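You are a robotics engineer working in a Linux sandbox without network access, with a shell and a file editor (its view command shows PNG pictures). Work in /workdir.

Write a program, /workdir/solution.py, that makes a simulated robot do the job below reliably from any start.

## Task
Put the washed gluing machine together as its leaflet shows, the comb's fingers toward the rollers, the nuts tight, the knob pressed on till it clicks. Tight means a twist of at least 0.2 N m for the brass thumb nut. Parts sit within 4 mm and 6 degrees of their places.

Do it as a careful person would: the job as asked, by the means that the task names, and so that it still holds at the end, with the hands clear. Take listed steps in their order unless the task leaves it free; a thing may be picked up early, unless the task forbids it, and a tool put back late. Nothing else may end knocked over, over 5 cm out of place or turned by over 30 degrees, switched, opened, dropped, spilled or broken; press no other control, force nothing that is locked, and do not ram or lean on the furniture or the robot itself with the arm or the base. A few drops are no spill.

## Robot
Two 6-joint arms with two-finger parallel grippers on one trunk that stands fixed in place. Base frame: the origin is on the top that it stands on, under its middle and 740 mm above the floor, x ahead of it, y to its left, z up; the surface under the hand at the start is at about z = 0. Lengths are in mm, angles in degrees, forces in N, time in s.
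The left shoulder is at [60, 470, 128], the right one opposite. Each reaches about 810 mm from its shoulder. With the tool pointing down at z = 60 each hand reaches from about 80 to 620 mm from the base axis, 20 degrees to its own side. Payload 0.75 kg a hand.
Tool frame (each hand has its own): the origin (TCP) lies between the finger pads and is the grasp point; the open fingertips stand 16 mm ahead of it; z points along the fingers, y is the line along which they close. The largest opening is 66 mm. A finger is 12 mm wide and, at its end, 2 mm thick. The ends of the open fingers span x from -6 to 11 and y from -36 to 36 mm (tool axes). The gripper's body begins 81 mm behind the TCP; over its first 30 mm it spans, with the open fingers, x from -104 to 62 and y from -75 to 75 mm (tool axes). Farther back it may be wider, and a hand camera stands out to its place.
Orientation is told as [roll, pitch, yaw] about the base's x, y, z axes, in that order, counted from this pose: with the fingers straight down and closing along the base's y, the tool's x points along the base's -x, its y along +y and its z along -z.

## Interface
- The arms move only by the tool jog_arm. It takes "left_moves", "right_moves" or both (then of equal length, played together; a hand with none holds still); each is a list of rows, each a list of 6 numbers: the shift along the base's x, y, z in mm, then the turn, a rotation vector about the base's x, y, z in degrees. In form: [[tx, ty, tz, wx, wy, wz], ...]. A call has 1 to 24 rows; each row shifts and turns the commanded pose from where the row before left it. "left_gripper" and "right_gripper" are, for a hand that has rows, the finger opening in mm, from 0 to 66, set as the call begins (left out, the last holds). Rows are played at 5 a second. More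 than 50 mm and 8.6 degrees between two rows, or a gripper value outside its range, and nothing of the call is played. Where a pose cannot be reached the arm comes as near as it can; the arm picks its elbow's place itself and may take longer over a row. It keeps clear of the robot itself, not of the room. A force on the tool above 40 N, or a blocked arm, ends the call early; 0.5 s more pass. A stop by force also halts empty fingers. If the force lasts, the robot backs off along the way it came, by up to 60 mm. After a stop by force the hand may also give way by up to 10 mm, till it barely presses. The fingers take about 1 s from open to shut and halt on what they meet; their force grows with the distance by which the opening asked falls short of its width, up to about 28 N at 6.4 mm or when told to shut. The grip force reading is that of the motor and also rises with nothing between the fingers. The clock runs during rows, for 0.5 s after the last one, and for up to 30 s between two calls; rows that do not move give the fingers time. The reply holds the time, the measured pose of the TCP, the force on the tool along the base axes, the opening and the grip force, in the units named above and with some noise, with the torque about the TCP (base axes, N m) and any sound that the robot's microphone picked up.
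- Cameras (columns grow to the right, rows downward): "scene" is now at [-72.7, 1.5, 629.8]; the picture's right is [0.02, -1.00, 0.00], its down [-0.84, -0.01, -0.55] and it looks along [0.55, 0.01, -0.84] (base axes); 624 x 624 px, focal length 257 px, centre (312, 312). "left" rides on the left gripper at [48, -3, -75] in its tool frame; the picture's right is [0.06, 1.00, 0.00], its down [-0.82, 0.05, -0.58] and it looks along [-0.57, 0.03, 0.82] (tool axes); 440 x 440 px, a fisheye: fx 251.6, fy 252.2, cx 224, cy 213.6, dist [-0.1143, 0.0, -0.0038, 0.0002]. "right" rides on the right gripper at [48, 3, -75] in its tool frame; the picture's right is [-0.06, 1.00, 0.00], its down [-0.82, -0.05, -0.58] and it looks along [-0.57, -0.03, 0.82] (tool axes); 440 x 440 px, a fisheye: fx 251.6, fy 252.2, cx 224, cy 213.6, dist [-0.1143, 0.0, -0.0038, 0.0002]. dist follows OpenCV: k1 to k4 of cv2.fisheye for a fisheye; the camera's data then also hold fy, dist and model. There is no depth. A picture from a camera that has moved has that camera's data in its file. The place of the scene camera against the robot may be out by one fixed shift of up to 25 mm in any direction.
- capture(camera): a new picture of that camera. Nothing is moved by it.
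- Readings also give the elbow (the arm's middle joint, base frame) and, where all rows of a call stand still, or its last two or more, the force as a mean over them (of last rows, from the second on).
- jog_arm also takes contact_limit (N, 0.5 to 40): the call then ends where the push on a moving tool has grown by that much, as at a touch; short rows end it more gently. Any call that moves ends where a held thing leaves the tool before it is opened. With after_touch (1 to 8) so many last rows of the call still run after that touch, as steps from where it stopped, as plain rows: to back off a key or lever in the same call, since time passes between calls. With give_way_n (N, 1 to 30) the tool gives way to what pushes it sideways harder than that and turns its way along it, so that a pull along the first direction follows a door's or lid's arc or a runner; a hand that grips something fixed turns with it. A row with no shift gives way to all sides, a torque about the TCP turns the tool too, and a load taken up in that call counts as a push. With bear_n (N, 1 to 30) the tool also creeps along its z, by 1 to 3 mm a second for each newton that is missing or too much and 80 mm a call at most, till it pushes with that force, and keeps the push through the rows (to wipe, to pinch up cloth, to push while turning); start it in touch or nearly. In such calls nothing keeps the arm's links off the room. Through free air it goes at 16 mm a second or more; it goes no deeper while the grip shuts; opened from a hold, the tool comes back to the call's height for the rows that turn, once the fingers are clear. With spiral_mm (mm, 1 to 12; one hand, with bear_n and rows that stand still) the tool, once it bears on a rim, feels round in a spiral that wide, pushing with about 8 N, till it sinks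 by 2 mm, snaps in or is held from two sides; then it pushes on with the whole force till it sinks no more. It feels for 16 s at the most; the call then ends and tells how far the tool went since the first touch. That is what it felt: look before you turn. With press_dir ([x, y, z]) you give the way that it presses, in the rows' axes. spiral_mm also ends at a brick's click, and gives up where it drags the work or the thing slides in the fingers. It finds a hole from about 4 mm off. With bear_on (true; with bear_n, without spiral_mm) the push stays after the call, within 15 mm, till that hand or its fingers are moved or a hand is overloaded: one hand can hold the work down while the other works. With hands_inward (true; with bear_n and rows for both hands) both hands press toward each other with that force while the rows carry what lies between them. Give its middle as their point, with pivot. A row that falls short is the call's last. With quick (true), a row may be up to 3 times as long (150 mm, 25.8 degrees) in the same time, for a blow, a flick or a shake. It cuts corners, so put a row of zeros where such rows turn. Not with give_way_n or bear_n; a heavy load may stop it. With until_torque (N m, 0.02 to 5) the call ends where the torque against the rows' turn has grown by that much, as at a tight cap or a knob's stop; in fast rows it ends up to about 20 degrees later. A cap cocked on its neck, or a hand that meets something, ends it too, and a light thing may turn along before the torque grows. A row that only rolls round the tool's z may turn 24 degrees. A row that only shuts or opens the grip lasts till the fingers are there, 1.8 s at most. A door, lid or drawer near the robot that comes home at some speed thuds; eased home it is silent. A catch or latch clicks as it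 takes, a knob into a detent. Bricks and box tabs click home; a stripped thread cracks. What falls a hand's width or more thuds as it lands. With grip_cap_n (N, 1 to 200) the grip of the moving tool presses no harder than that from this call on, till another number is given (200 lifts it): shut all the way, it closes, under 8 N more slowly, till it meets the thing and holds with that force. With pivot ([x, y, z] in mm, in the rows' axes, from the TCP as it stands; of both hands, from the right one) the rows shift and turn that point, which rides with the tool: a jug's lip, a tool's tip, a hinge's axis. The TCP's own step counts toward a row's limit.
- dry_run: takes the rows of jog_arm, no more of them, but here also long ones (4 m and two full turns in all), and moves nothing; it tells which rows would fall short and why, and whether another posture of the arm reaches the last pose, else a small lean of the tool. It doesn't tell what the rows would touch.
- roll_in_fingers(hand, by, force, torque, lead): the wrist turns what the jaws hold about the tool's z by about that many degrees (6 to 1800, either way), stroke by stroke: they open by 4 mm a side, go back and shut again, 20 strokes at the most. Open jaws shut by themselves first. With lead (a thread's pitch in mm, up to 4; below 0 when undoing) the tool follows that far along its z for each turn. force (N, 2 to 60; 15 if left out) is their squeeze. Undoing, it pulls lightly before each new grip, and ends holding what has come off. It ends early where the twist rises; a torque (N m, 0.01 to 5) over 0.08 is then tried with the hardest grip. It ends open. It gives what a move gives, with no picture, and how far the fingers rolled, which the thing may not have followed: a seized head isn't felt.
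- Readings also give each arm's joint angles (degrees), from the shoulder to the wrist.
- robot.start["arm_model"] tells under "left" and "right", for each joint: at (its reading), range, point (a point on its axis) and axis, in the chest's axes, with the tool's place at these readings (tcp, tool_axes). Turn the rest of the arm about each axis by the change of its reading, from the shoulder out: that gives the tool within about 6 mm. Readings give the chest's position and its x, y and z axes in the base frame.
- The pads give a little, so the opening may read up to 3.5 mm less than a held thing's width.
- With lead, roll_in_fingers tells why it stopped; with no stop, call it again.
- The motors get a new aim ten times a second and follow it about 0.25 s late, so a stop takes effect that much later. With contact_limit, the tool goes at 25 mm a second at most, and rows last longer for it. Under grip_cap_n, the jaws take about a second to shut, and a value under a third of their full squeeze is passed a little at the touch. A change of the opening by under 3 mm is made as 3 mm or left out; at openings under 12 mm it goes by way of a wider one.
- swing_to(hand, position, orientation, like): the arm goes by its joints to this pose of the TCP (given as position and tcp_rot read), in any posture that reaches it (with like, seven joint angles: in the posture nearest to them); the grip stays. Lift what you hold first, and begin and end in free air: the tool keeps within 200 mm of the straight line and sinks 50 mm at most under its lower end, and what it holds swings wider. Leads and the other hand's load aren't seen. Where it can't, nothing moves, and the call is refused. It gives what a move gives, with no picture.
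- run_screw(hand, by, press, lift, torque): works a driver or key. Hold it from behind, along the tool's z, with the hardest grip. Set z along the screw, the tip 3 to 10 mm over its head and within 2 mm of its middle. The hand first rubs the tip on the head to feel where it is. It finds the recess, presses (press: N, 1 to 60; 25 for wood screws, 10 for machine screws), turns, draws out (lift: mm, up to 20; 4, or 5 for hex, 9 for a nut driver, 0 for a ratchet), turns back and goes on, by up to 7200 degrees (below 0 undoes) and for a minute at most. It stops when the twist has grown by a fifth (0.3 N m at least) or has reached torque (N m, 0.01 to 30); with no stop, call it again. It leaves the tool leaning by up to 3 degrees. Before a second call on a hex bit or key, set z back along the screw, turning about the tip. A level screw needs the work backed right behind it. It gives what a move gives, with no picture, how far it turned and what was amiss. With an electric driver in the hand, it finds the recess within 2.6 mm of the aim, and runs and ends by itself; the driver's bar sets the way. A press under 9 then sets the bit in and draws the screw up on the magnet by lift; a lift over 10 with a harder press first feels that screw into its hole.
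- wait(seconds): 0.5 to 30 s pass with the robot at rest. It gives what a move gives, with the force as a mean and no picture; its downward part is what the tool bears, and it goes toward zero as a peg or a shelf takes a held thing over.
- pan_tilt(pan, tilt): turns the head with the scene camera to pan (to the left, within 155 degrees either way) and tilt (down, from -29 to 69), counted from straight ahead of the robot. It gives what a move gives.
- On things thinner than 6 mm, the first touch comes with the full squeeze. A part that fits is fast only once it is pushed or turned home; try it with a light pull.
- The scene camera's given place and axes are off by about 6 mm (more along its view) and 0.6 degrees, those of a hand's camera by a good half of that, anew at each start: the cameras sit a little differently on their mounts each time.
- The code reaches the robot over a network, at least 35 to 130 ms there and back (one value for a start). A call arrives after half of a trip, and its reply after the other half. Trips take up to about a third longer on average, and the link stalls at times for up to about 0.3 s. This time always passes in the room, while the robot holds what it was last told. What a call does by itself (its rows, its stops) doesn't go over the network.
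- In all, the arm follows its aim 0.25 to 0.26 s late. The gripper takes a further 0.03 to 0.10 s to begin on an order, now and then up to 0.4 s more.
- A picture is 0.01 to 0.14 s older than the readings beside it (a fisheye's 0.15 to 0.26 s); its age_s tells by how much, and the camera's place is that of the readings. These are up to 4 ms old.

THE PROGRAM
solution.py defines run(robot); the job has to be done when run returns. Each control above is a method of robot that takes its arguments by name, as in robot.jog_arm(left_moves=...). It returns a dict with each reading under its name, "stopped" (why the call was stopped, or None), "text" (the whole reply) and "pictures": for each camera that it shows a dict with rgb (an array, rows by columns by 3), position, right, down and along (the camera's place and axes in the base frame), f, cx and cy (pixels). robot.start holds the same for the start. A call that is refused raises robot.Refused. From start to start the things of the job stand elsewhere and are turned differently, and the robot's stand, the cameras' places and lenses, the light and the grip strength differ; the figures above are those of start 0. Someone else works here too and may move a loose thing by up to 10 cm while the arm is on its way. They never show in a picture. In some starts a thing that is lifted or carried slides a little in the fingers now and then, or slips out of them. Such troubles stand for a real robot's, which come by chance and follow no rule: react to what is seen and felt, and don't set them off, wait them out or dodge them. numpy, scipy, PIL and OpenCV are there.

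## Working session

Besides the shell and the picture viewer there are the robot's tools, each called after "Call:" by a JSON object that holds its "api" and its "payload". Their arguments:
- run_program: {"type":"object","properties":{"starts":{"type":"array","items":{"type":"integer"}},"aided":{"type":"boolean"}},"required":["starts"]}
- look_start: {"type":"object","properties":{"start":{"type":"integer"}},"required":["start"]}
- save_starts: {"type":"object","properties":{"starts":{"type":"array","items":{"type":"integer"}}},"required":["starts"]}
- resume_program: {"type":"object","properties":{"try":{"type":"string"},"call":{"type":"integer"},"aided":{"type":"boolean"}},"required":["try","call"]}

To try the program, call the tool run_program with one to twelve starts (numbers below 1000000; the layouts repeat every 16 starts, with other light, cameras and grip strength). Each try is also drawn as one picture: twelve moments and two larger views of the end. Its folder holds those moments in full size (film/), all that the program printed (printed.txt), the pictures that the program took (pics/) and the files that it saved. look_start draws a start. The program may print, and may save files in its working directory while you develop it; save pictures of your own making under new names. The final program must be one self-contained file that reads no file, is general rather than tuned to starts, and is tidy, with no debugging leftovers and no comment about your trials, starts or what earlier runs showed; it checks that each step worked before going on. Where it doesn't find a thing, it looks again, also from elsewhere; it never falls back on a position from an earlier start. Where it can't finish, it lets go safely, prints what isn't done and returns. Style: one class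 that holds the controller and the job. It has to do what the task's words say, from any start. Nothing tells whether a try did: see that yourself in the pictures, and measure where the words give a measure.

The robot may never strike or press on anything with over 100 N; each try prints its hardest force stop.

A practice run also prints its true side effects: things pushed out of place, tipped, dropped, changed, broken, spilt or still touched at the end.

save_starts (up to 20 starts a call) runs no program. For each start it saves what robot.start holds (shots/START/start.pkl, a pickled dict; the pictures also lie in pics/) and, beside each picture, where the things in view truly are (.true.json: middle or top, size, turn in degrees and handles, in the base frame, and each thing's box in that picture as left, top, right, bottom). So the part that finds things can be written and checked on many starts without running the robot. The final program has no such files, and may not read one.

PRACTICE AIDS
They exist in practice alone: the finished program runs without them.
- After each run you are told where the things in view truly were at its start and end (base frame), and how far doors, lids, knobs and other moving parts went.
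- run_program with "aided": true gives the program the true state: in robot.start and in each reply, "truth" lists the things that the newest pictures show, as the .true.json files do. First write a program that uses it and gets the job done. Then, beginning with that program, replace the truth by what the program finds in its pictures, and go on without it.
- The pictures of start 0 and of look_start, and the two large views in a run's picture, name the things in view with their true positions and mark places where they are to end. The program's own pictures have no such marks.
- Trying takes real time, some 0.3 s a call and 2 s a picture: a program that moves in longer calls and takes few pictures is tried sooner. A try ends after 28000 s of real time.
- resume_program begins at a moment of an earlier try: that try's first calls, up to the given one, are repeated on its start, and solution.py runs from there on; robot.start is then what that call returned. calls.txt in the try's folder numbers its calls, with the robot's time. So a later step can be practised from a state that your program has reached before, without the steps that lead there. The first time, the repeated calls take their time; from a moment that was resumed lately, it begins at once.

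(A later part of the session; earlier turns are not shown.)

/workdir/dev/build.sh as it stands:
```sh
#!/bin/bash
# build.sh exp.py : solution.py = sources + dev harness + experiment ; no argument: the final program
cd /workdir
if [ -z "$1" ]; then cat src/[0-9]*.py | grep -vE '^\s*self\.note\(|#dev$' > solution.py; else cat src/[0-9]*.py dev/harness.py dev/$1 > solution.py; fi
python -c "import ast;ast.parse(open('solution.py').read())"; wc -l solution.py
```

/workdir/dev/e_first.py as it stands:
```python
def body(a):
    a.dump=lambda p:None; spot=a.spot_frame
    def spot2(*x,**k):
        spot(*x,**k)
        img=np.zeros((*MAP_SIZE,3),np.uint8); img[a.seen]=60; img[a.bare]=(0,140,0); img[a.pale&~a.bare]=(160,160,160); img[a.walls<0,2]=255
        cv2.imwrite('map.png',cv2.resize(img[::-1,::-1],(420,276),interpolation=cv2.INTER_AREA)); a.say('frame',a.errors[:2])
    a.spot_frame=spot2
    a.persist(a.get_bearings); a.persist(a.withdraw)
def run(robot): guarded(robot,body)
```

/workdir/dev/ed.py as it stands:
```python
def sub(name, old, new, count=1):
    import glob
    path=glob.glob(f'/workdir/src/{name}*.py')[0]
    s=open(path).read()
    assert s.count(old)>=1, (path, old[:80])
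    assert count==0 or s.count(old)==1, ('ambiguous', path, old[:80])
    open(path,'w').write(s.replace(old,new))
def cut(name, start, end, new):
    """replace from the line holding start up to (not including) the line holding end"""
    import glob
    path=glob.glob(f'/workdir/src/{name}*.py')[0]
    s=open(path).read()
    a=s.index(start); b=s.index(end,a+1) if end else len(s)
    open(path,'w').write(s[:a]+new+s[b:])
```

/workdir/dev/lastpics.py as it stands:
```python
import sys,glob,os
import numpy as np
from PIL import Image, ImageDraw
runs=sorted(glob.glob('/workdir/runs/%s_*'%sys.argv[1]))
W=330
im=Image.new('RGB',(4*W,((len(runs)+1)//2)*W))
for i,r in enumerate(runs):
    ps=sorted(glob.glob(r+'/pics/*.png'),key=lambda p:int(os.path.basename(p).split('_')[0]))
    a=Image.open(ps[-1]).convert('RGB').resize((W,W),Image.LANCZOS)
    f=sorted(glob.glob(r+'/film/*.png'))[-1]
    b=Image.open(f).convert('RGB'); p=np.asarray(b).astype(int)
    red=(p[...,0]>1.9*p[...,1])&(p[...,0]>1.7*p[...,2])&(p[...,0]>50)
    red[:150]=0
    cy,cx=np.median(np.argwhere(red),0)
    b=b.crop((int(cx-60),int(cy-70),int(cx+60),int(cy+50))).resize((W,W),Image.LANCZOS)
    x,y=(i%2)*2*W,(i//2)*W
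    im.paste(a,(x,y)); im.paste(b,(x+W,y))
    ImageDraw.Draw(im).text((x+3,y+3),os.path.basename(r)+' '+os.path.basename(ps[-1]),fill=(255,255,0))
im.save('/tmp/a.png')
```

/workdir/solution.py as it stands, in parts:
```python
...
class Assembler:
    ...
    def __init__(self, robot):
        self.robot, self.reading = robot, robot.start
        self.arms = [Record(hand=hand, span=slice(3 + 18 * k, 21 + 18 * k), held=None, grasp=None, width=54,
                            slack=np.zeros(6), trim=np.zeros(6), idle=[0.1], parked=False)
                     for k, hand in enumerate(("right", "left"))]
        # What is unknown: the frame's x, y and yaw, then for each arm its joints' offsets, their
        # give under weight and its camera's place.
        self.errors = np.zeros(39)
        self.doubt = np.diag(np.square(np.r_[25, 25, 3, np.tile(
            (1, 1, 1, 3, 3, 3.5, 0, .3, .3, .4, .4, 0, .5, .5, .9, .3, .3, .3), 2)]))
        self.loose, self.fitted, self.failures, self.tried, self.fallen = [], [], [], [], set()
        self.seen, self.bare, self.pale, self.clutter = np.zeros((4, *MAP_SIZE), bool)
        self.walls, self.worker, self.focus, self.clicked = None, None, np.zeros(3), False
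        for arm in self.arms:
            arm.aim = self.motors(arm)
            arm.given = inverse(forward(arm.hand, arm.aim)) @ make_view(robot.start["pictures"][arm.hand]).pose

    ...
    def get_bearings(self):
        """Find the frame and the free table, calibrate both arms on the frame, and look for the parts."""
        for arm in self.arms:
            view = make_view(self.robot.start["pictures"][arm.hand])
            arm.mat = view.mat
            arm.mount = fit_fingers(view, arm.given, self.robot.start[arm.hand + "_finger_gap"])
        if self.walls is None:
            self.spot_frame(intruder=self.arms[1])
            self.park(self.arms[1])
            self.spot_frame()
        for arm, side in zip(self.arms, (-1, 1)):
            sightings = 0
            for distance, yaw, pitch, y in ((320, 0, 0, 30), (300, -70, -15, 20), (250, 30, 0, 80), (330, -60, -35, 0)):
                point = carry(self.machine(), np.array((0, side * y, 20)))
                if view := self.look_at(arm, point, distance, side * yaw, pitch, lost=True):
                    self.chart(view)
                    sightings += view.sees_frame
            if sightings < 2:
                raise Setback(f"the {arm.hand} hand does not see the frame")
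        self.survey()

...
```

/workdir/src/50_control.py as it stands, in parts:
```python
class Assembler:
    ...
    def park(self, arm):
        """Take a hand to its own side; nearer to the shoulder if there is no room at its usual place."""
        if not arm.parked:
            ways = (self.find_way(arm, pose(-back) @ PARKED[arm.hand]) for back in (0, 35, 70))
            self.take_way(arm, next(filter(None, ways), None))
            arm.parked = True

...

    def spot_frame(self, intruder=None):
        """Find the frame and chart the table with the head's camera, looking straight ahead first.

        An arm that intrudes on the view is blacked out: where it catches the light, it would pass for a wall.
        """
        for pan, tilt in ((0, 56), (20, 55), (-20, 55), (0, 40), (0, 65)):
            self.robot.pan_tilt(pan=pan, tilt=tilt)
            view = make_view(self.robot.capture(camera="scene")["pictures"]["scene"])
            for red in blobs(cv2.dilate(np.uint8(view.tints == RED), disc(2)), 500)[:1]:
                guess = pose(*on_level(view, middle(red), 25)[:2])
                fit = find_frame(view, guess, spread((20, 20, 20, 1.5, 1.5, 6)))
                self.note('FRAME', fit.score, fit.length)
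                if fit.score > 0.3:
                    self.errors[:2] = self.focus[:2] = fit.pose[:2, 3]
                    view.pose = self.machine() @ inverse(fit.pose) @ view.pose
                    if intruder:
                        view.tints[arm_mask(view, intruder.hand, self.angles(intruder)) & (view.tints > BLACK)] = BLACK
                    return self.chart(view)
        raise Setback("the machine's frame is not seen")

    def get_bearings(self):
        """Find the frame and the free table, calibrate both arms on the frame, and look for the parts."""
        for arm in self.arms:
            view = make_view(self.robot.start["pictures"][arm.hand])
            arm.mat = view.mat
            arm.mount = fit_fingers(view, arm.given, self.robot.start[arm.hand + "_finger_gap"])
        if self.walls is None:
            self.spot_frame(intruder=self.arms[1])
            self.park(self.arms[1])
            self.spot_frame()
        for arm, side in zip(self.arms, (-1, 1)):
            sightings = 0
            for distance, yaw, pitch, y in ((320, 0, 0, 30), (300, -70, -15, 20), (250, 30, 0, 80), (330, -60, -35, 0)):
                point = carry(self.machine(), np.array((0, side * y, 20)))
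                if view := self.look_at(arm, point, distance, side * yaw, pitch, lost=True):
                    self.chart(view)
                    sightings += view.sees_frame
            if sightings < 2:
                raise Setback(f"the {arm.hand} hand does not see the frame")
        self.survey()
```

View /tmp/a.png

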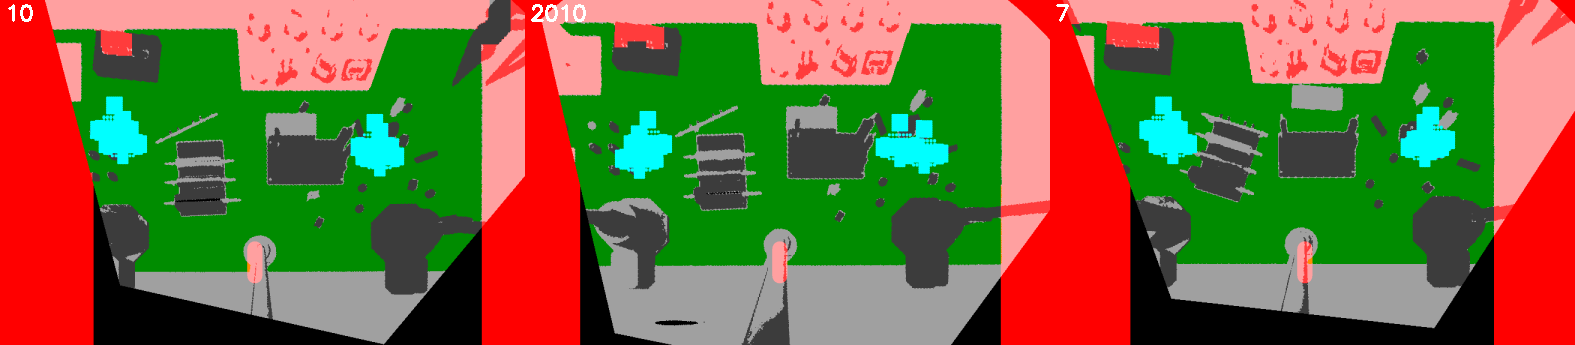

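```bash
cd /workdir; ls -d runs/07[5-9]* | tr '\n' ' '; grep -h "FRAME" runs/077*/notes.txt; head -7 runs/077_start10/calls.txt; python - <<'E'
import cv2,glob,numpy as np
T=[cv2.imread(p) for p in sorted(glob.glob('/workdir/runs/077*/map.png'))]
cv2.imwrite('/tmp/b.png',np.vstack([np.hstack(T[:3]),np.hstack(T[3:6])]))
E
cd dev; python lastpics.py 075
```

```text
runs/075_start1056 runs/075_start1057 runs/075_start1058 runs/075_start1059 runs/075_start1060 runs/075_start1061 runs/075_start1062 runs/075_start1063 runs/077_start10 runs/077_start1059 runs/077_start2012 runs/077_start6 runs/077_start7 runs/077_start8 [2 0s L-1] FRAME 0.76 505.22
[5 4s L-1] FRAME 0.76 504.98
[2 0s L-1] FRAME 0.78 406.5
[5 7s L-1] FRAME 0.78 406.42
[2 0s L-1] FRAME 0.77 403.31
[5 4s L-1] FRAME 0.77 403.37
[2 0s L-1] FRAME 0.64 385.25
[5 7s L-1] FRAME 0.67 384.94
[2 0s L-1] FRAME 0.79 476.88
[5 4s L-1] FRAME 0.79 476.86
[2 0s L-1] FRAME 0.67 446.36
[5 8s L-1] FRAME 0.67 446.53
1 1.5 s pan_tilt
2 1.6 s capture
3 4.4 s jog_arm
4 5.5 s pan_tilt
5 5.5 s capture
6 9.4 s jog_arm
7 9.5 s capture
```

View /tmp/b.png

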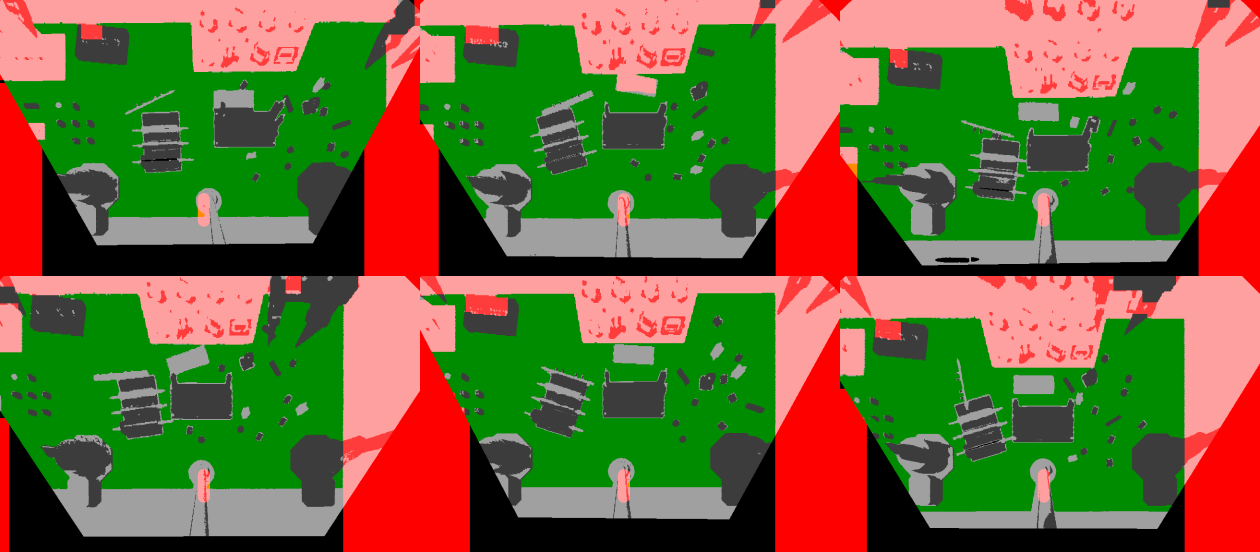

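View /tmp/a.png

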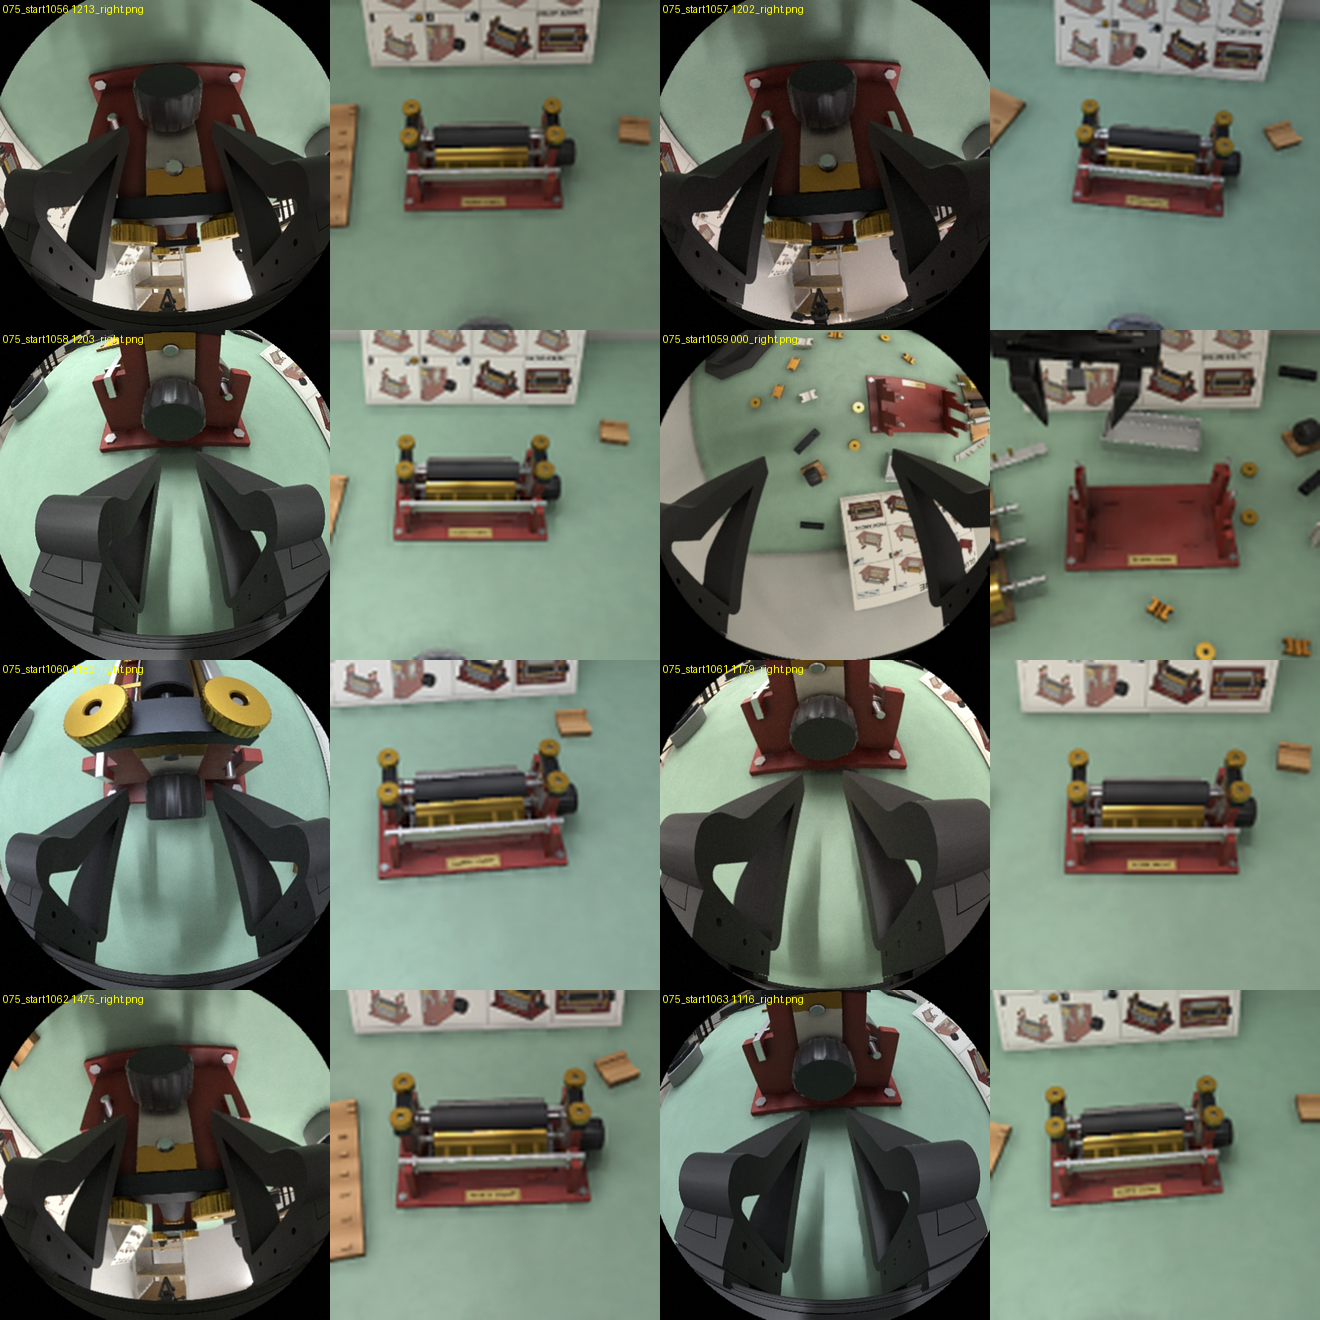

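```bash
cd /workdir/dev; python - <<'E'
from ed import *
sub('50','def spot_frame(self, intruder=None):','def spot_frame(self, pan, intruder=None):')
sub('50',"with the head's camera, looking straight ahead first.","with the head's camera, from this pan or one near it.")
sub('50','''        for pan, tilt in ((0, 56), (20, 55), (-20, 55), (0, 40), (0, 65)):
            self.robot.pan_tilt(pan=pan, tilt=tilt)
''','''        for turn, tilt in ((0, 56), (20, 55), (-20, 55), (0, 40), (0, 65)):
            self.robot.pan_tilt(pan=pan + turn, tilt=tilt)
''')
sub('50','''            self.spot_frame(intruder=self.arms[1])
            self.park(self.arms[1])
            self.spot_frame()
''','''            self.spot_frame(5, intruder=self.arms[1])
            self.park(self.arms[1])
            for pan in (-15, 0):
                self.spot_frame(pan)
''')
E
./build.sh e_first.py
```

```text
2321 solution.py
```

Call:
{"api": "run_program", "payload": {"starts": [1059,10,2006], "aided": true}}

```text
start 1059: the program ran to its end; ended at 175 s after 58 calls; force stops 0; side effects: none; picture: runs/078_start1059/film.png
truly, at the start (base frame, mm): 
truly, at the end (base frame, mm): 
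[2 0s cpu1] frame [280.09 -39.66]
[5 8s cpu3] frame [282.47 -36.67]
[7 8s cpu4] frame [280.14 -38.85]
[57 170s cpu64] complete [296.00 -47.00]

start 10: the program ran to its end; ended at 172 s after 60 calls; force stops 0; side effects: none; picture: runs/078_start10/film.png
truly, at the start (base frame, mm): 
truly, at the end (base frame, mm): 
[2 0s cpu1] frame [ 288.32 -169.74]
[5 5s cpu3] frame [ 285.93 -166.73]
[7 5s cpu4] frame [ 287.56 -169.03]
[59 166s cpu71] complete [ 298.00 -148.00]

start 2006: the program ran to its end; ended at 193 s after 66 calls; force stops 0; side effects: none; picture: runs/078_start2006/film.png
truly, at the start (base frame, mm): 
truly, at the end (base frame, mm): 
[2 0s cpu1] frame [301.22   0.68]
[5 6s cpu3] frame [300.67   2.18]
[7 6s cpu4] frame [301.00   0.91]
[65 186s cpu75] complete [300.00   2.00]
```

```bash
cd /workdir; R=$(ls runs | tail -1 | cut -c1-3); echo $R; grep -h "FRAME" runs/$R*/notes.txt; python - $R <<'E'
import cv2,glob,sys,numpy as np
T=[cv2.imread(p) for p in sorted(glob.glob(f'/workdir/runs/{sys.argv[1]}*/map.png'))]
cv2.imwrite('/tmp/b.png',np.hstack(T))
E
dev/build.sh; diff solution_final_ctx16.py solution.py; awk 'length>120' solution.py | wc -l
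```

```text
078
[2 0s L-1] FRAME 0.75 516.01
[5 5s L-1] FRAME 0.75 485.2
[7 5s L-1] FRAME 0.75 505.2
[2 0s L-1] FRAME 0.76 409.21
[5 8s L-1] FRAME 0.78 409.34
[7 8s L-1] FRAME 0.77 406.78
[2 0s L-1] FRAME 0.7 459.71
[5 6s L-1] FRAME 0.75 469.79
[7 6s L-1] FRAME 0.72 457.54
2189 solution.py
548a549,554
> def arm_mask(view, hand, q):
>     cube = np.array(list(itertools.product((-50, 50), repeat=3)))
>     ends = [project(view, joint + cube) for joint in (SHOULDERS[hand], *limbs(hand, q)[:2])]
>     return fill(view.free.shape, [np.vstack(link) for link in zip(ends, ends[1:])])
> 
> 
1471,1476c1477
<     def travel(self, arm, goal, gap=None, path=None):
<         """Take the tool to a pose, with the other arm out of the way."""
<         for other in self.arms:
<             if other is not arm and goal is not PARKED[arm.hand]:
<                 self.park(other)
<         path = path or self.find_way(arm, goal, gap)
---
>     def take_way(self, arm, path, gap=None):
1481a1483,1489
>     def travel(self, arm, goal, gap=None, path=None):
>         """Take the tool to a pose, with the other arm out of the way."""
>         for other in self.arms:
>             if other is not arm:
>                 self.park(other)
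>         self.take_way(arm, path or self.find_way(arm, goal, gap), gap)
> 
1482a1491
>         """Take a hand to its own side; nearer to the shoulder if there is no room at its usual place."""
1484c1493,1494
<             self.travel(arm, PARKED[arm.hand])
---
>             ways = (self.find_way(arm, pose(-back) @ PARKED[arm.hand]) for back in (0, 35, 70))
>             self.take_way(arm, next(filter(None, ways), None))
1611,1615c1621,1628
<     def spot_frame(self):
<         """Find the frame with the head's camera, turning the head if it isn't in sight."""
<         picture = self.robot.start["pictures"]["scene"]
<         for pan, tilt in ((0, 50), (25, 55), (-25, 55), (0, 35), (0, 65)):
<             view = make_view(picture)
---
>     def spot_frame(self, pan, intruder=None):
>         """Find the frame and chart the table with the head's camera, from this pan or one near it.
> 
>         An arm that intrudes on the view is blacked out: where it catches the light, it would pass for a wall.
>         """
>         for turn, tilt in ((0, 56), (20, 55), (-20, 55), (0, 40), (0, 65)):
>             self.robot.pan_tilt(pan=pan + turn, tilt=tilt)
>             view = make_view(self.robot.capture(camera="scene")["pictures"]["scene"])
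1621a1635,1636
>                     if intruder:
>                         view.tints[arm_mask(view, intruder.hand, self.angles(intruder)) & (view.tints > BLACK)] = BLACK
1623,1624d1637
<             self.robot.pan_tilt(pan=pan, tilt=tilt)
<             picture = self.robot.capture(camera="scene")["pictures"]["scene"]
1634c1647,1650
<             self.spot_frame()
---
>             self.spot_frame(5, intruder=self.arms[1])
>             self.park(self.arms[1])
>             for pan in (-15, 0):
>                 self.spot_frame(pan)
0
```

View /tmp/b.png

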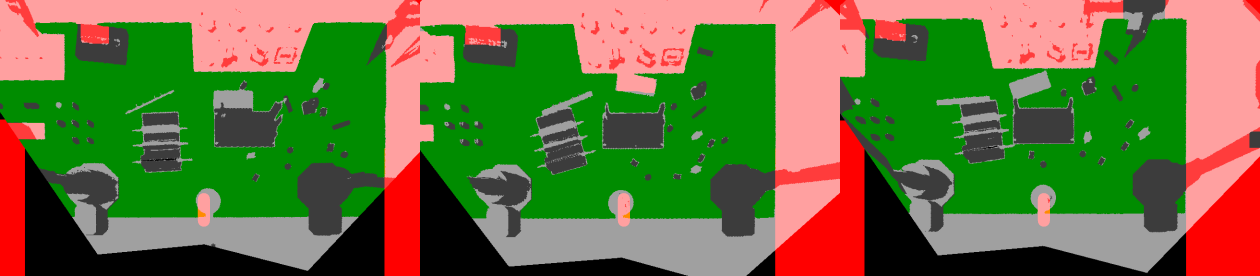

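```bash
cd /workdir/dev; python - <<'E'
from ed import *
sub('50','''        self.walls, self.worker, self.focus, self.clicked = None, None, np.zeros(3), False
''','''        self.walls, self.worker, self.focus = None, None, np.zeros(3)
        self.oriented = self.clicked = False
''')
sub('50','''        if self.walls is None:
            self.spot_frame(5''','''        if not self.oriented:
            self.spot_frame(5''')
sub('50','''                self.spot_frame(pan)
''','''                self.spot_frame(pan)
            self.oriented = True
''')
E
cd ..; dev/build.sh; grep -n "oriented" solution.py; cp solution.py solution_final_ctx16b.py; md5sum solution.py
```

```text
2191 solution.py
1270:        self.oriented = self.clicked = False
1647:        if not self.oriented:
1652:            self.oriented = True
f4585957fb3cc295c9485e4f245c94ee  solution.py
```

Call:
{"api": "run_program", "payload": {"starts": [1064,1065,1066,1067,1068,1069,1070,1071]}}

```text
start 1064: the program ran to its end; ended at 2735 s after 1440 calls; force stops 0; side effects: none; picture: runs/079_start1064/film.png
truly, at the start (base frame, mm): 
truly, at the end (base frame, mm): glue pan middle [201.0, -1.0, 22.0], turned -90.0 degrees; bronze half bearing middle [200.0, 100.0, 44.0], turned -90.0 degrees; white spacer block middle [200.0, 100.0, 73.0], turned -90.0 degrees; bronze half bearing middle [200.0, -100.0, 102.0], turned 90.0 degrees; black cap bar middle [199.0, 100.0, 117.0], turned -89.0 degrees; white spacer block middle [200.0, -100.0, 73.0], turned 90.0 degrees; bronze half bearing middle [200.0, 100.0, 102.0], turned -90.0 degrees; black cap bar middle [200.0, -100.0, 117.0], turned 91.0 degrees; brass glue roller middle [199.0, -6.0, 52.0], turned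 180.0 degrees; rubber feed roller middle [200.0, 0.0, 94.0], turned 180.0 degrees; steel metering roller middle [242.0, 0.0, 52.0], turned 180.0 degrees; pick-off comb middle [163.0, 1.0, 67.0], turned -90.0 degrees; brass thumb nut middle [225.0, 100.0, 130.0], turned 18.0 degrees; brass thumb nut middle [175.0, -100.0, 130.0], turned 15.0 degrees; brass thumb nut middle [175.0, 100.0, 130.0], turned -91.0 degrees; brass thumb nut middle [225.0, -100.0, 130.0], turned 122.0 degrees
The gluing machine is put together.

start 1065: the program ran to its end; ended at 1915 s after 1053 calls; force stops 0; side effects: none; picture: runs/079_start1065/film.png
truly, at the start (base frame, mm): glue pan middle [462.0, -3.0, 14.0], turned -77.0 degrees; bronze half bearing middle [373.0, -411.0, 8.0], turned -31.0 degrees; white spacer block middle [122.0, -335.0, 21.0], turned -129.0 degrees; bronze half bearing middle [230.0, -333.0, 8.0], turned -91.0 degrees; black cap bar middle [395.0, -215.0, 6.0], turned 73.0 degrees; bronze half bearing middle [133.0, -149.0, 8.0], turned 142.0 degrees; white spacer block middle [183.0, -119.0, 21.0], turned 158.0 degrees; bronze half bearing middle [288.0, -413.0, 8.0], turned -61.0 degrees; black cap bar middle [242.0, -507.0, 6.0], turned -47.0 degrees; brass glue roller middle [244.0, 253.0, 38.0], turned -165.0 degrees; rubber feed roller middle [309.0, 278.0, 28.0], turned -165.0 degrees; steel metering roller middle [367.0, 294.0, 27.0], turned -165.0 degrees; pick-off comb middle [435.0, 312.0, 23.0], turned -75.0 degrees; brass thumb nut middle [352.0, -333.0, 7.0], turned -21.0 degrees; brass thumb nut middle [416.0, -350.0, 7.0], turned -36.0 degrees; brass thumb nut middle [440.0, -411.0, 7.0], turned 124.0 degrees
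truly, at the end (base frame, mm): glue pan middle [301.0, -49.0, 22.0], turned -90.0 degrees; white spacer block middle [300.0, -150.0, 73.0], turned -90.0 degrees; bronze half bearing middle [300.0, -150.0, 102.0], turned -90.0 degrees; black cap bar middle [299.0, -150.0, 117.0], turned 90.0 degrees; white spacer block middle [300.0, 51.0, 73.0], turned -90.0 degrees; bronze half bearing middle [300.0, 50.0, 102.0], turned 90.0 degrees; black cap bar middle [299.0, 51.0, 117.0], turned 90.0 degrees; brass glue roller middle [300.0, -56.0, 52.0], turned -180.0 degrees; rubber feed roller middle [300.0, -51.0, 94.0], turned 0.0 degrees; steel metering roller middle [342.0, -51.0, 52.0], turned -180.0 degrees; pick-off comb middle [263.0, -51.0, 67.0], turned -90.0 degrees; brass thumb nut middle [275.0, 50.0, 130.0], turned 30.0 degrees; brass thumb nut middle [275.0, -150.0, 130.0], turned -22.0 degrees; brass thumb nut middle [325.0, -150.0, 130.0], turned 160.0 degrees; brass thumb nut middle [325.0, 50.0, 130.0], turned 154.0 degrees; black winding knob middle [301.0, -177.0, 52.0], turned 5.0 degrees
The gluing machine is put together.

start 1066: the program ran to its end; ended at 2307 s after 1257 calls; force stops 1, the hardest at 43 N; side effects: none; picture: runs/079_start1066/film.png
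truly, at the start (base frame, mm): 
truly, at the end (base frame, mm): glue pan middle [300.0, -150.0, 22.0], turned -89.0 degrees; white spacer block middle [300.0, -250.0, 73.0], turned -90.0 degrees; bronze half bearing middle [300.0, -50.0, 102.0], turned -90.0 degrees; black cap bar middle [299.0, -250.0, 117.0], turned 89.0 degrees; bronze half bearing middle [300.0, -50.0, 44.0], turned 90.0 degrees; white spacer block middle [300.0, -50.0, 73.0], turned -90.0 degrees; bronze half bearing middle [300.0, -250.0, 102.0], turned -90.0 degrees; black cap bar middle [300.0, -50.0, 117.0], turned -90.0 degrees; brass glue roller middle [300.0, -156.0, 52.0], turned -180.0 degrees; rubber feed roller middle [300.0, -150.0, 94.0], turned 0.0 degrees; steel metering roller middle [342.0, -149.0, 52.0], turned 0.0 degrees; pick-off comb middle [263.0, -150.0, 67.0], turned -90.0 degrees; brass thumb nut middle [275.0, -50.0, 130.0], turned 107.0 degrees; brass thumb nut middle [325.0, -250.0, 130.0], turned -71.0 degrees; brass thumb nut middle [275.0, -250.0, 130.0], turned 75.0 degrees; brass thumb nut middle [325.0, -50.0, 130.0], turned 4.0 degrees
Setback: no steel roller is seen within reach.
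Setback: the steel roller does not go home.
Setback: the left arm was halted: stopped in row 7 (left hand): the force on the tool passed its limit at 43 N (the readings are from after the stop); the commanded pose is now the measured one.
The gluing machine is put together.

start 1067: the program ran to its end; ended at 2188 s after 1161 calls; force stops 0; side effects: none; picture: runs/079_start1067/film.png
truly, at the start (base frame, mm): glue pan middle [441.0, -44.0, 14.0], turned 92.0 degrees; bronze half bearing middle [305.0, -264.0, 8.0], turned 111.0 degrees; white spacer block middle [235.0, -444.0, 21.0], turned 75.0 degrees; bronze half bearing middle [223.0, -347.0, 8.0], turned -74.0 degrees; black cap bar middle [191.0, -58.0, 6.0], turned -26.0 degrees; bronze half bearing middle [289.0, -364.0, 8.0], turned -155.0 degrees; white spacer block middle [471.0, -400.0, 21.0], turned 135.0 degrees; bronze half bearing middle [149.0, -344.0, 8.0], turned -86.0 degrees; black cap bar middle [408.0, -494.0, 6.0], turned -149.0 degrees; brass glue roller middle [160.0, 172.0, 38.0], turned -164.0 degrees; rubber feed roller middle [224.0, 199.0, 28.0], turned -164.0 degrees; steel metering roller middle [282.0, 216.0, 27.0], turned -164.0 degrees; pick-off comb middle [499.0, 183.0, 11.0], turned -93.0 degrees; brass thumb nut middle [116.0, -133.0, 7.0], turned 25.0 degrees; brass thumb nut middle [537.0, -439.0, 7.0], turned 9.0 degrees; brass thumb nut middle [487.0, -157.0, 7.0], turned 22.0 degrees
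truly, at the end (base frame, mm): glue pan middle [301.0, -50.0, 22.0], turned 90.0 degrees; white spacer block middle [300.0, 50.0, 73.0], turned -90.0 degrees; bronze half bearing middle [300.0, 50.0, 102.0], turned 90.0 degrees; black cap bar middle [299.0, 50.0, 117.0], turned 90.0 degrees; bronze half bearing middle [300.0, 50.0, 44.0], turned 90.0 degrees; white spacer block middle [300.0, -150.0, 73.0], turned 90.0 degrees; bronze half bearing middle [300.0, -150.0, 102.0], turned -90.0 degrees; black cap bar middle [299.0, -150.0, 117.0], turned -90.0 degrees; brass glue roller middle [300.0, -57.0, 52.0], turned -180.0 degrees; rubber feed roller middle [300.0, -51.0, 94.0], turned 0.0 degrees; steel metering roller middle [342.0, -51.0, 52.0], turned 180.0 degrees; pick-off comb middle [262.0, -49.0, 67.0], turned -90.0 degrees; brass thumb nut middle [275.0, 50.0, 130.0], turned 5.0 degrees; brass thumb nut middle [325.0, -150.0, 130.0], turned 59.0 degrees; brass thumb nut middle [275.0, -150.0, 130.0], turned -81.0 degrees; brass thumb nut middle [325.0, 50.0, 130.0], turned 75.0 degrees
The gluing machine is put together.

start 1068: the program ran to its end; ended at 2484 s after 1341 calls; force stops 0; side effects: none; picture: runs/079_start1068/film.png
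truly, at the start (base frame, mm): 
truly, at the end (base frame, mm): glue pan middle [200.0, -51.0, 22.0], turned 90.0 degrees; white spacer block middle [200.0, -150.0, 73.0], turned 90.0 degrees; bronze half bearing middle [200.0, -150.0, 102.0], turned -90.0 degrees; black cap bar middle [200.0, -150.0, 117.0], turned -90.0 degrees; bronze half bearing middle [200.0, 50.0, 44.0], turned -90.0 degrees; white spacer block middle [200.0, 50.0, 73.0], turned -90.0 degrees; bronze half bearing middle [200.0, 50.0, 102.0], turned 90.0 degrees; black cap bar middle [200.0, 50.0, 117.0], turned -89.0 degrees; brass glue roller middle [200.0, -56.0, 52.0], turned -180.0 degrees; rubber feed roller middle [200.0, -48.0, 94.0], turned -180.0 degrees; steel metering roller middle [242.0, -50.0, 52.0], turned 180.0 degrees; pick-off comb middle [162.0, -49.0, 67.0], turned -90.0 degrees; brass thumb nut middle [225.0, 50.0, 130.0], turned -113.0 degrees; brass thumb nut middle [175.0, -150.0, 130.0], turned -165.0 degrees; brass thumb nut middle [225.0, -150.0, 130.0], turned -145.0 degrees; brass thumb nut middle [175.0, 50.0, 130.0], turned -25.0 degrees
Setback: the cap bar slipped out of the right hand.
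The gluing machine is put together.

start 1069: the program ran to its end; ended at 1948 s after 1041 calls; force stops 0; side effects: none; picture: runs/079_start1069/film.png
truly, at the start (base frame, mm): 
truly, at the end (base frame, mm): glue pan middle [301.0, -1.0, 22.0], turned -90.0 degrees; white spacer block middle [300.0, -100.0, 73.0], turned -90.0 degrees; bronze half bearing middle [300.0, -100.0, 102.0], turned -90.0 degrees; black cap bar middle [301.0, -100.0, 117.0], turned 90.0 degrees; bronze half bearing middle [300.0, 100.0, 44.0], turned 90.0 degrees; white spacer block middle [300.0, 100.0, 73.0], turned -90.0 degrees; bronze half bearing middle [300.0, 100.0, 102.0], turned 90.0 degrees; black cap bar middle [300.0, 100.0, 117.0], turned -90.0 degrees; brass glue roller middle [300.0, -7.0, 52.0], turned -180.0 degrees; rubber feed roller middle [301.0, -1.0, 94.0], turned -180.0 degrees; steel metering roller middle [342.0, -1.0, 52.0], turned 180.0 degrees; pick-off comb middle [262.0, 1.0, 67.0], turned -90.0 degrees; brass thumb nut middle [275.0, 100.0, 130.0], turned 94.0 degrees; brass thumb nut middle [275.0, -100.0, 130.0], turned -158.0 degrees; brass thumb nut middle [325.0, 100.0, 130.0], turned 47.0 degrees; brass thumb nut middle [325.0, -100.0, 130.0], turned -176.0 degrees
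The gluing machine is put together.

start 1070: the program ran to its end; ended at 2407 s after 1250 calls; force stops 0; side effects: none; picture: runs/079_start1070/film.png
truly, at the start (base frame, mm): glue pan middle [362.0, -109.0, 14.0], turned 103.0 degrees; bronze half bearing middle [101.0, -326.0, 8.0], turned -40.0 degrees; white spacer block middle [268.0, -544.0, 21.0], turned -92.0 degrees; bronze half bearing middle [21.0, -292.0, 8.0], turned -89.0 degrees; black cap bar middle [199.0, -318.0, 6.0], turned 10.0 degrees; bronze half bearing middle [514.0, -420.0, 8.0], turned -150.0 degrees; white spacer block middle [203.0, -236.0, 21.0], turned 41.0 degrees; bronze half bearing middle [235.0, -446.0, 8.0], turned -85.0 degrees; black cap bar middle [240.0, -397.0, 6.0], turned -82.0 degrees; brass glue roller middle [145.0, 218.0, 38.0], turned -164.0 degrees; rubber feed roller middle [210.0, 245.0, 28.0], turned -164.0 degrees; steel metering roller middle [267.0, 262.0, 27.0], turned -164.0 degrees; pick-off comb middle [403.0, 299.0, 19.0], turned 6.0 degrees; brass thumb nut middle [28.0, -224.0, 7.0], turned 136.0 degrees; brass thumb nut middle [367.0, -480.0, 7.0], turned -18.0 degrees; brass thumb nut middle [150.0, -357.0, 7.0], turned -89.0 degrees
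truly, at the end (base frame, mm): glue pan middle [201.0, -50.0, 22.0], turned 90.0 degrees; white spacer block middle [200.0, 51.0, 73.0], turned 90.0 degrees; bronze half bearing middle [200.0, -150.0, 102.0], turned 90.0 degrees; black cap bar middle [200.0, -150.0, 117.0], turned 90.0 degrees; bronze half bearing middle [200.0, 50.0, 44.0], turned 90.0 degrees; white spacer block middle [200.0, -150.0, 73.0], turned -90.0 degrees; bronze half bearing middle [200.0, 50.0, 102.0], turned -90.0 degrees; black cap bar middle [200.0, 50.0, 117.0], turned -90.0 degrees; brass glue roller middle [200.0, -56.0, 52.0], turned 0.0 degrees; rubber feed roller middle [200.0, -48.0, 94.0], turned -180.0 degrees; steel metering roller middle [242.0, -50.0, 52.0], turned 180.0 degrees; pick-off comb middle [163.0, -49.0, 67.0], turned -90.0 degrees; brass thumb nut middle [175.0, 50.0, 130.0], turned 31.0 degrees; brass thumb nut middle [225.0, 50.0, 130.0], turned 1.0 degrees; brass thumb nut middle [175.0, -150.0, 130.0], turned -175.0 degrees; brass thumb nut middle [225.0, -150.0, 130.0], turned 5.0 degrees
Setback: the brass roller slipped out of the left hand.
Setback: the bearing slipped out of the left hand.
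Setback: the cap bar slipped out of the right hand.
The gluing machine is put together.

start 1071: the program ran to its end; ended at 1995 s after 1055 calls; force stops 0; side effects: none; picture: runs/079_start1071/film.png
truly, at the start (base frame, mm): glue pan middle [463.0, -14.0, 14.0], turned 80.0 degrees; bronze half bearing middle [393.0, -222.0, 8.0], turned -94.0 degrees; white spacer block middle [437.0, -305.0, 21.0], turned -47.0 degrees; bronze half bearing middle [326.0, -251.0, 8.0], turned -89.0 degrees; black cap bar middle [166.0, -11.0, 6.0], turned 154.0 degrees; bronze half bearing middle [328.0, -462.0, 8.0], turned -121.0 degrees; white spacer block middle [532.0, -407.0, 21.0], turned 76.0 degrees; bronze half bearing middle [298.0, -337.0, 8.0], turned -87.0 degrees; black cap bar middle [185.0, -309.0, 6.0], turned 145.0 degrees; brass glue roller middle [139.0, 206.0, 38.0], turned -176.0 degrees; rubber feed roller middle [208.0, 219.0, 28.0], turned -176.0 degrees; steel metering roller middle [268.0, 223.0, 27.0], turned -176.0 degrees; pick-off comb middle [363.0, 213.0, 11.0], turned 97.0 degrees; brass thumb nut middle [258.0, -548.0, 7.0], turned -73.0 degrees; brass thumb nut middle [85.0, -109.0, 7.0], turned -52.0 degrees; brass thumb nut middle [529.0, -327.0, 7.0], turned -52.0 degrees
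truly, at the end (base frame, mm): glue pan middle [301.0, -49.0, 22.0], turned 90.0 degrees; white spacer block middle [300.0, 50.0, 73.0], turned 90.0 degrees; bronze half bearing middle [300.0, -150.0, 102.0], turned -90.0 degrees; black cap bar middle [300.0, 50.0, 117.0], turned -90.0 degrees; bronze half bearing middle [300.0, 50.0, 44.0], turned 90.0 degrees; white spacer block middle [300.0, -150.0, 73.0], turned 90.0 degrees; bronze half bearing middle [300.0, 50.0, 102.0], turned 90.0 degrees; black cap bar middle [301.0, -149.0, 117.0], turned 90.0 degrees; brass glue roller middle [300.0, -57.0, 52.0], turned 0.0 degrees; rubber feed roller middle [300.0, -49.0, 94.0], turned -180.0 degrees; steel metering roller middle [342.0, -51.0, 52.0], turned -180.0 degrees; pick-off comb middle [262.0, -50.0, 67.0], turned -90.0 degrees; brass thumb nut middle [275.0, 50.0, 130.0], turned 20.0 degrees; brass thumb nut middle [325.0, 50.0, 130.0], turned 72.0 degrees; brass thumb nut middle [275.0, -150.0, 130.0], turned 59.0 degrees; brass thumb nut middle [325.0, -150.0, 130.0], turned -100.0 degrees
The gluing machine is put together.
```

```bash
cd /workdir/dev; python lastpics.py 079; ls ../runs/079_start1066/pics | grep png | tr '\n' ' ' | cut -c1-2500
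```

```text
000_left.png 000_right.png 000_scene.png 002_scene.png 005_scene.png 007_scene.png 009_right.png 012_right.png 015_right.png 017_right.png 021_left.png 024_left.png 027_left.png 030_left.png 032_left.png 035_left.png 038_left.png 041_left.png 044_left.png 047_left.png 050_left.png 053_left.png 056_left.png 060_right.png 063_right.png 066_right.png 068_right.png 071_right.png 074_right.png 077_right.png 079_right.png 082_right.png 084_right.png 087_right.png 091_right.png 095_right.png 1004_right.png 100_right.png 1014_right.png 1024_right.png 1035_right.png 103_right.png 1045_right.png 1055_right.png 105_right.png 1065_right.png 1084_right.png 1099_right.png 1103_right.png 1107_right.png 110_right.png 1110_right.png 1116_right.png 1118_right.png 1122_right.png 1126_right.png 1128_right.png 112_right.png 1130_right.png 1134_right.png 1140_right.png 1150_right.png 1161_right.png 1171_right.png 117_right.png 1181_right.png 1191_right.png 1201_right.png 121_right.png 1221_right.png 1224_right.png 1240_right.png 1243_right.png 125_right.png 1266_right.png 1283_right.png 1297_right.png 1300_right.png 1303_right.png 1307_right.png 1309_right.png 130_right.png 1311_right.png 1317_right.png 1321_right.png 133_right.png 135_right.png 140_right.png 142_right.png 147_right.png 150_right.png 155_right.png 160_right.png 163_right.png 165_right.png 169_right.png 175_right.png 178_left.png 182_left.png 187_left.png 191_left.png 195_left.png 197_left.png 204_left.png 206_left.png 213_left.png 215_left.png 219_left.png 223_left.png 226_left.png 228_left.png 233_left.png 235_left.png 240_left.png 245_right.png 247_right.png 250_right.png 252_right.png 254_right.png 256_right.png 258_right.png 262_left.png 264_left.png 266_left.png 268_left.png 270_left.png 273_left.png 275_left.png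 277_left.png 279_left.png 281_left.png 283_left.png 287_right.png 289_right.png 291_right.png 293_right.png 295_right.png 298_right.png 301_right.png 304_left.png 308_left.png 311_left.png 315_left.png 319_left.png 321_left.png 325_left.png 327_left.png 329_left.png 331_left.png 332_left.png 335_left.png 339_left.png 345_left.png 347_left.png 349_left.png 354_left.png 358_left.png 360_left.png 366_left.png 370_right.png 374_right.png 378_right.png 380_right.png 382_right.png 387_right.png 389_right.png 394_right.png 396_right.png 400_right.png 404_right.png 407_right.png 409_right.png 412_right.png 414_right.png 419_right.png 422_right.png 426_right.png 430_right.png 433_right.png 435_right.png 43
```

View /tmp/a.png

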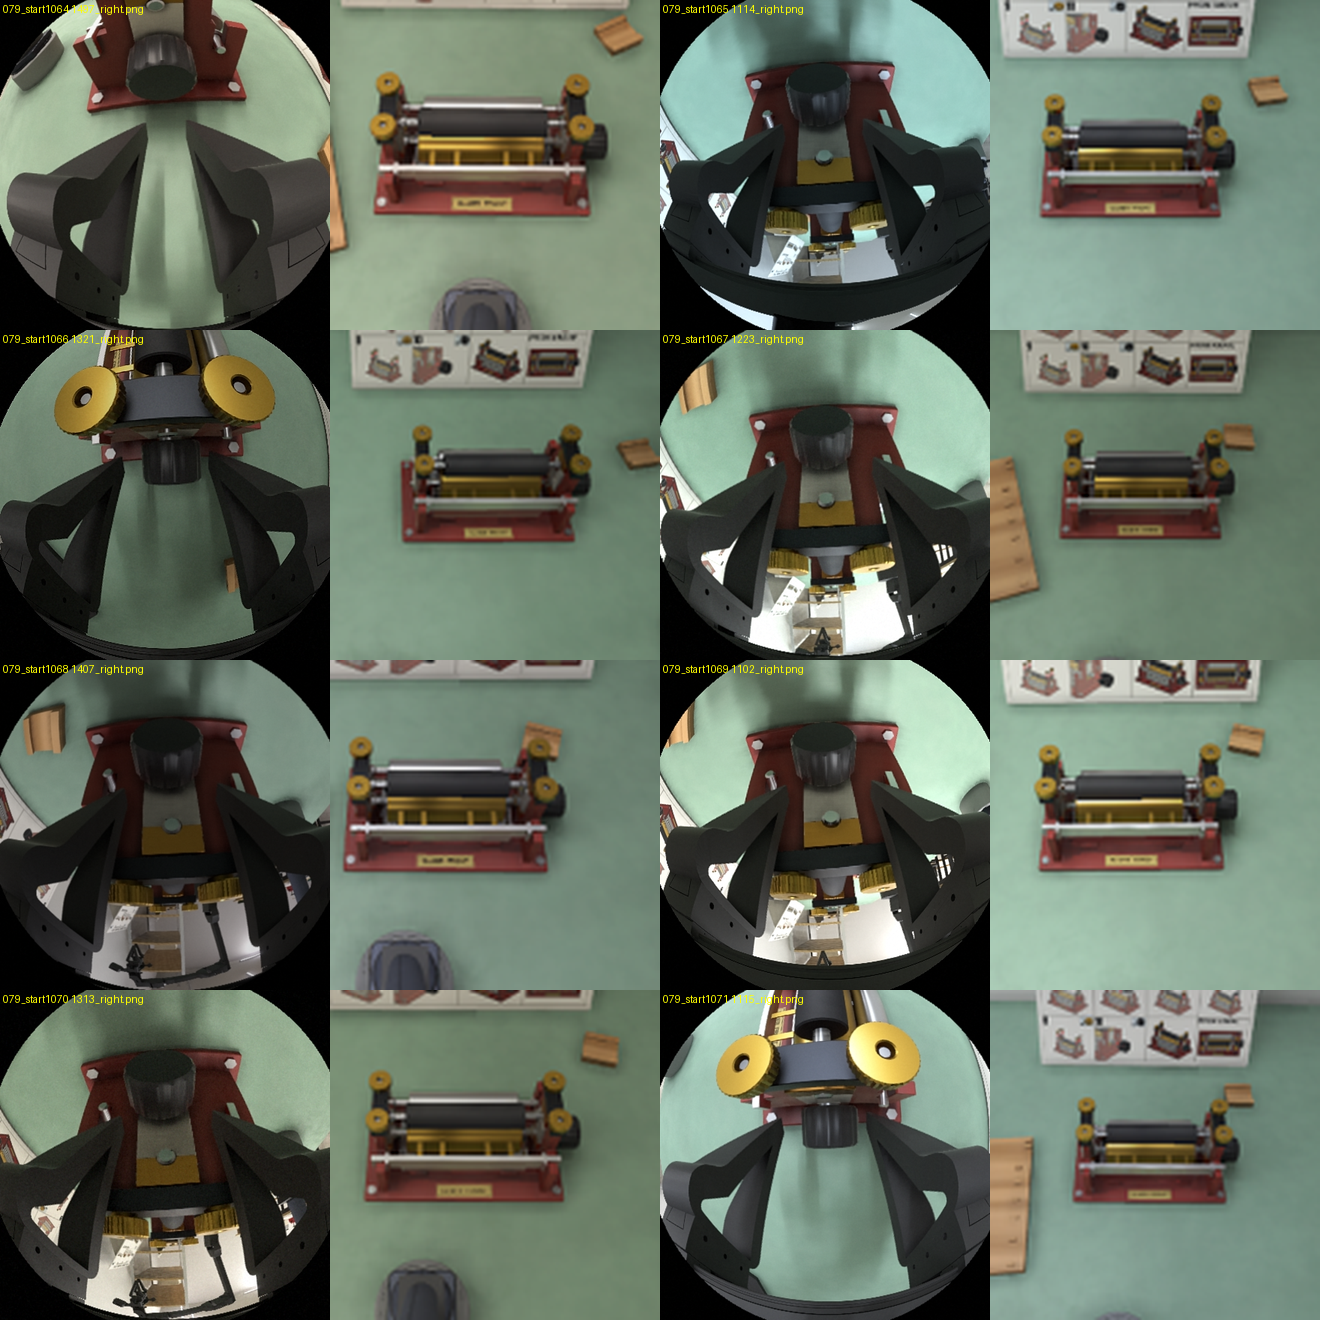

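```bash
cd /workdir/runs/079_start1066/pics; python - <<'E'
import cv2,numpy as np
T=[]
for n in (308,311,315,319,321,325,327,329,331,332,335,339,345,347,349,354,358,360,366,366):
    im=cv2.resize(cv2.imread(f'{n:03d}_left.png'),(330,330),interpolation=cv2.INTER_AREA); cv2.putText(im,str(n),(4,18),0,.6,(0,255,255),2); T.append(im)
cv2.imwrite('/tmp/b.png',np.vstack([np.hstack(T[i:i+5]) for i in range(0,20,5)]))
E
```

```text
(no output)
```

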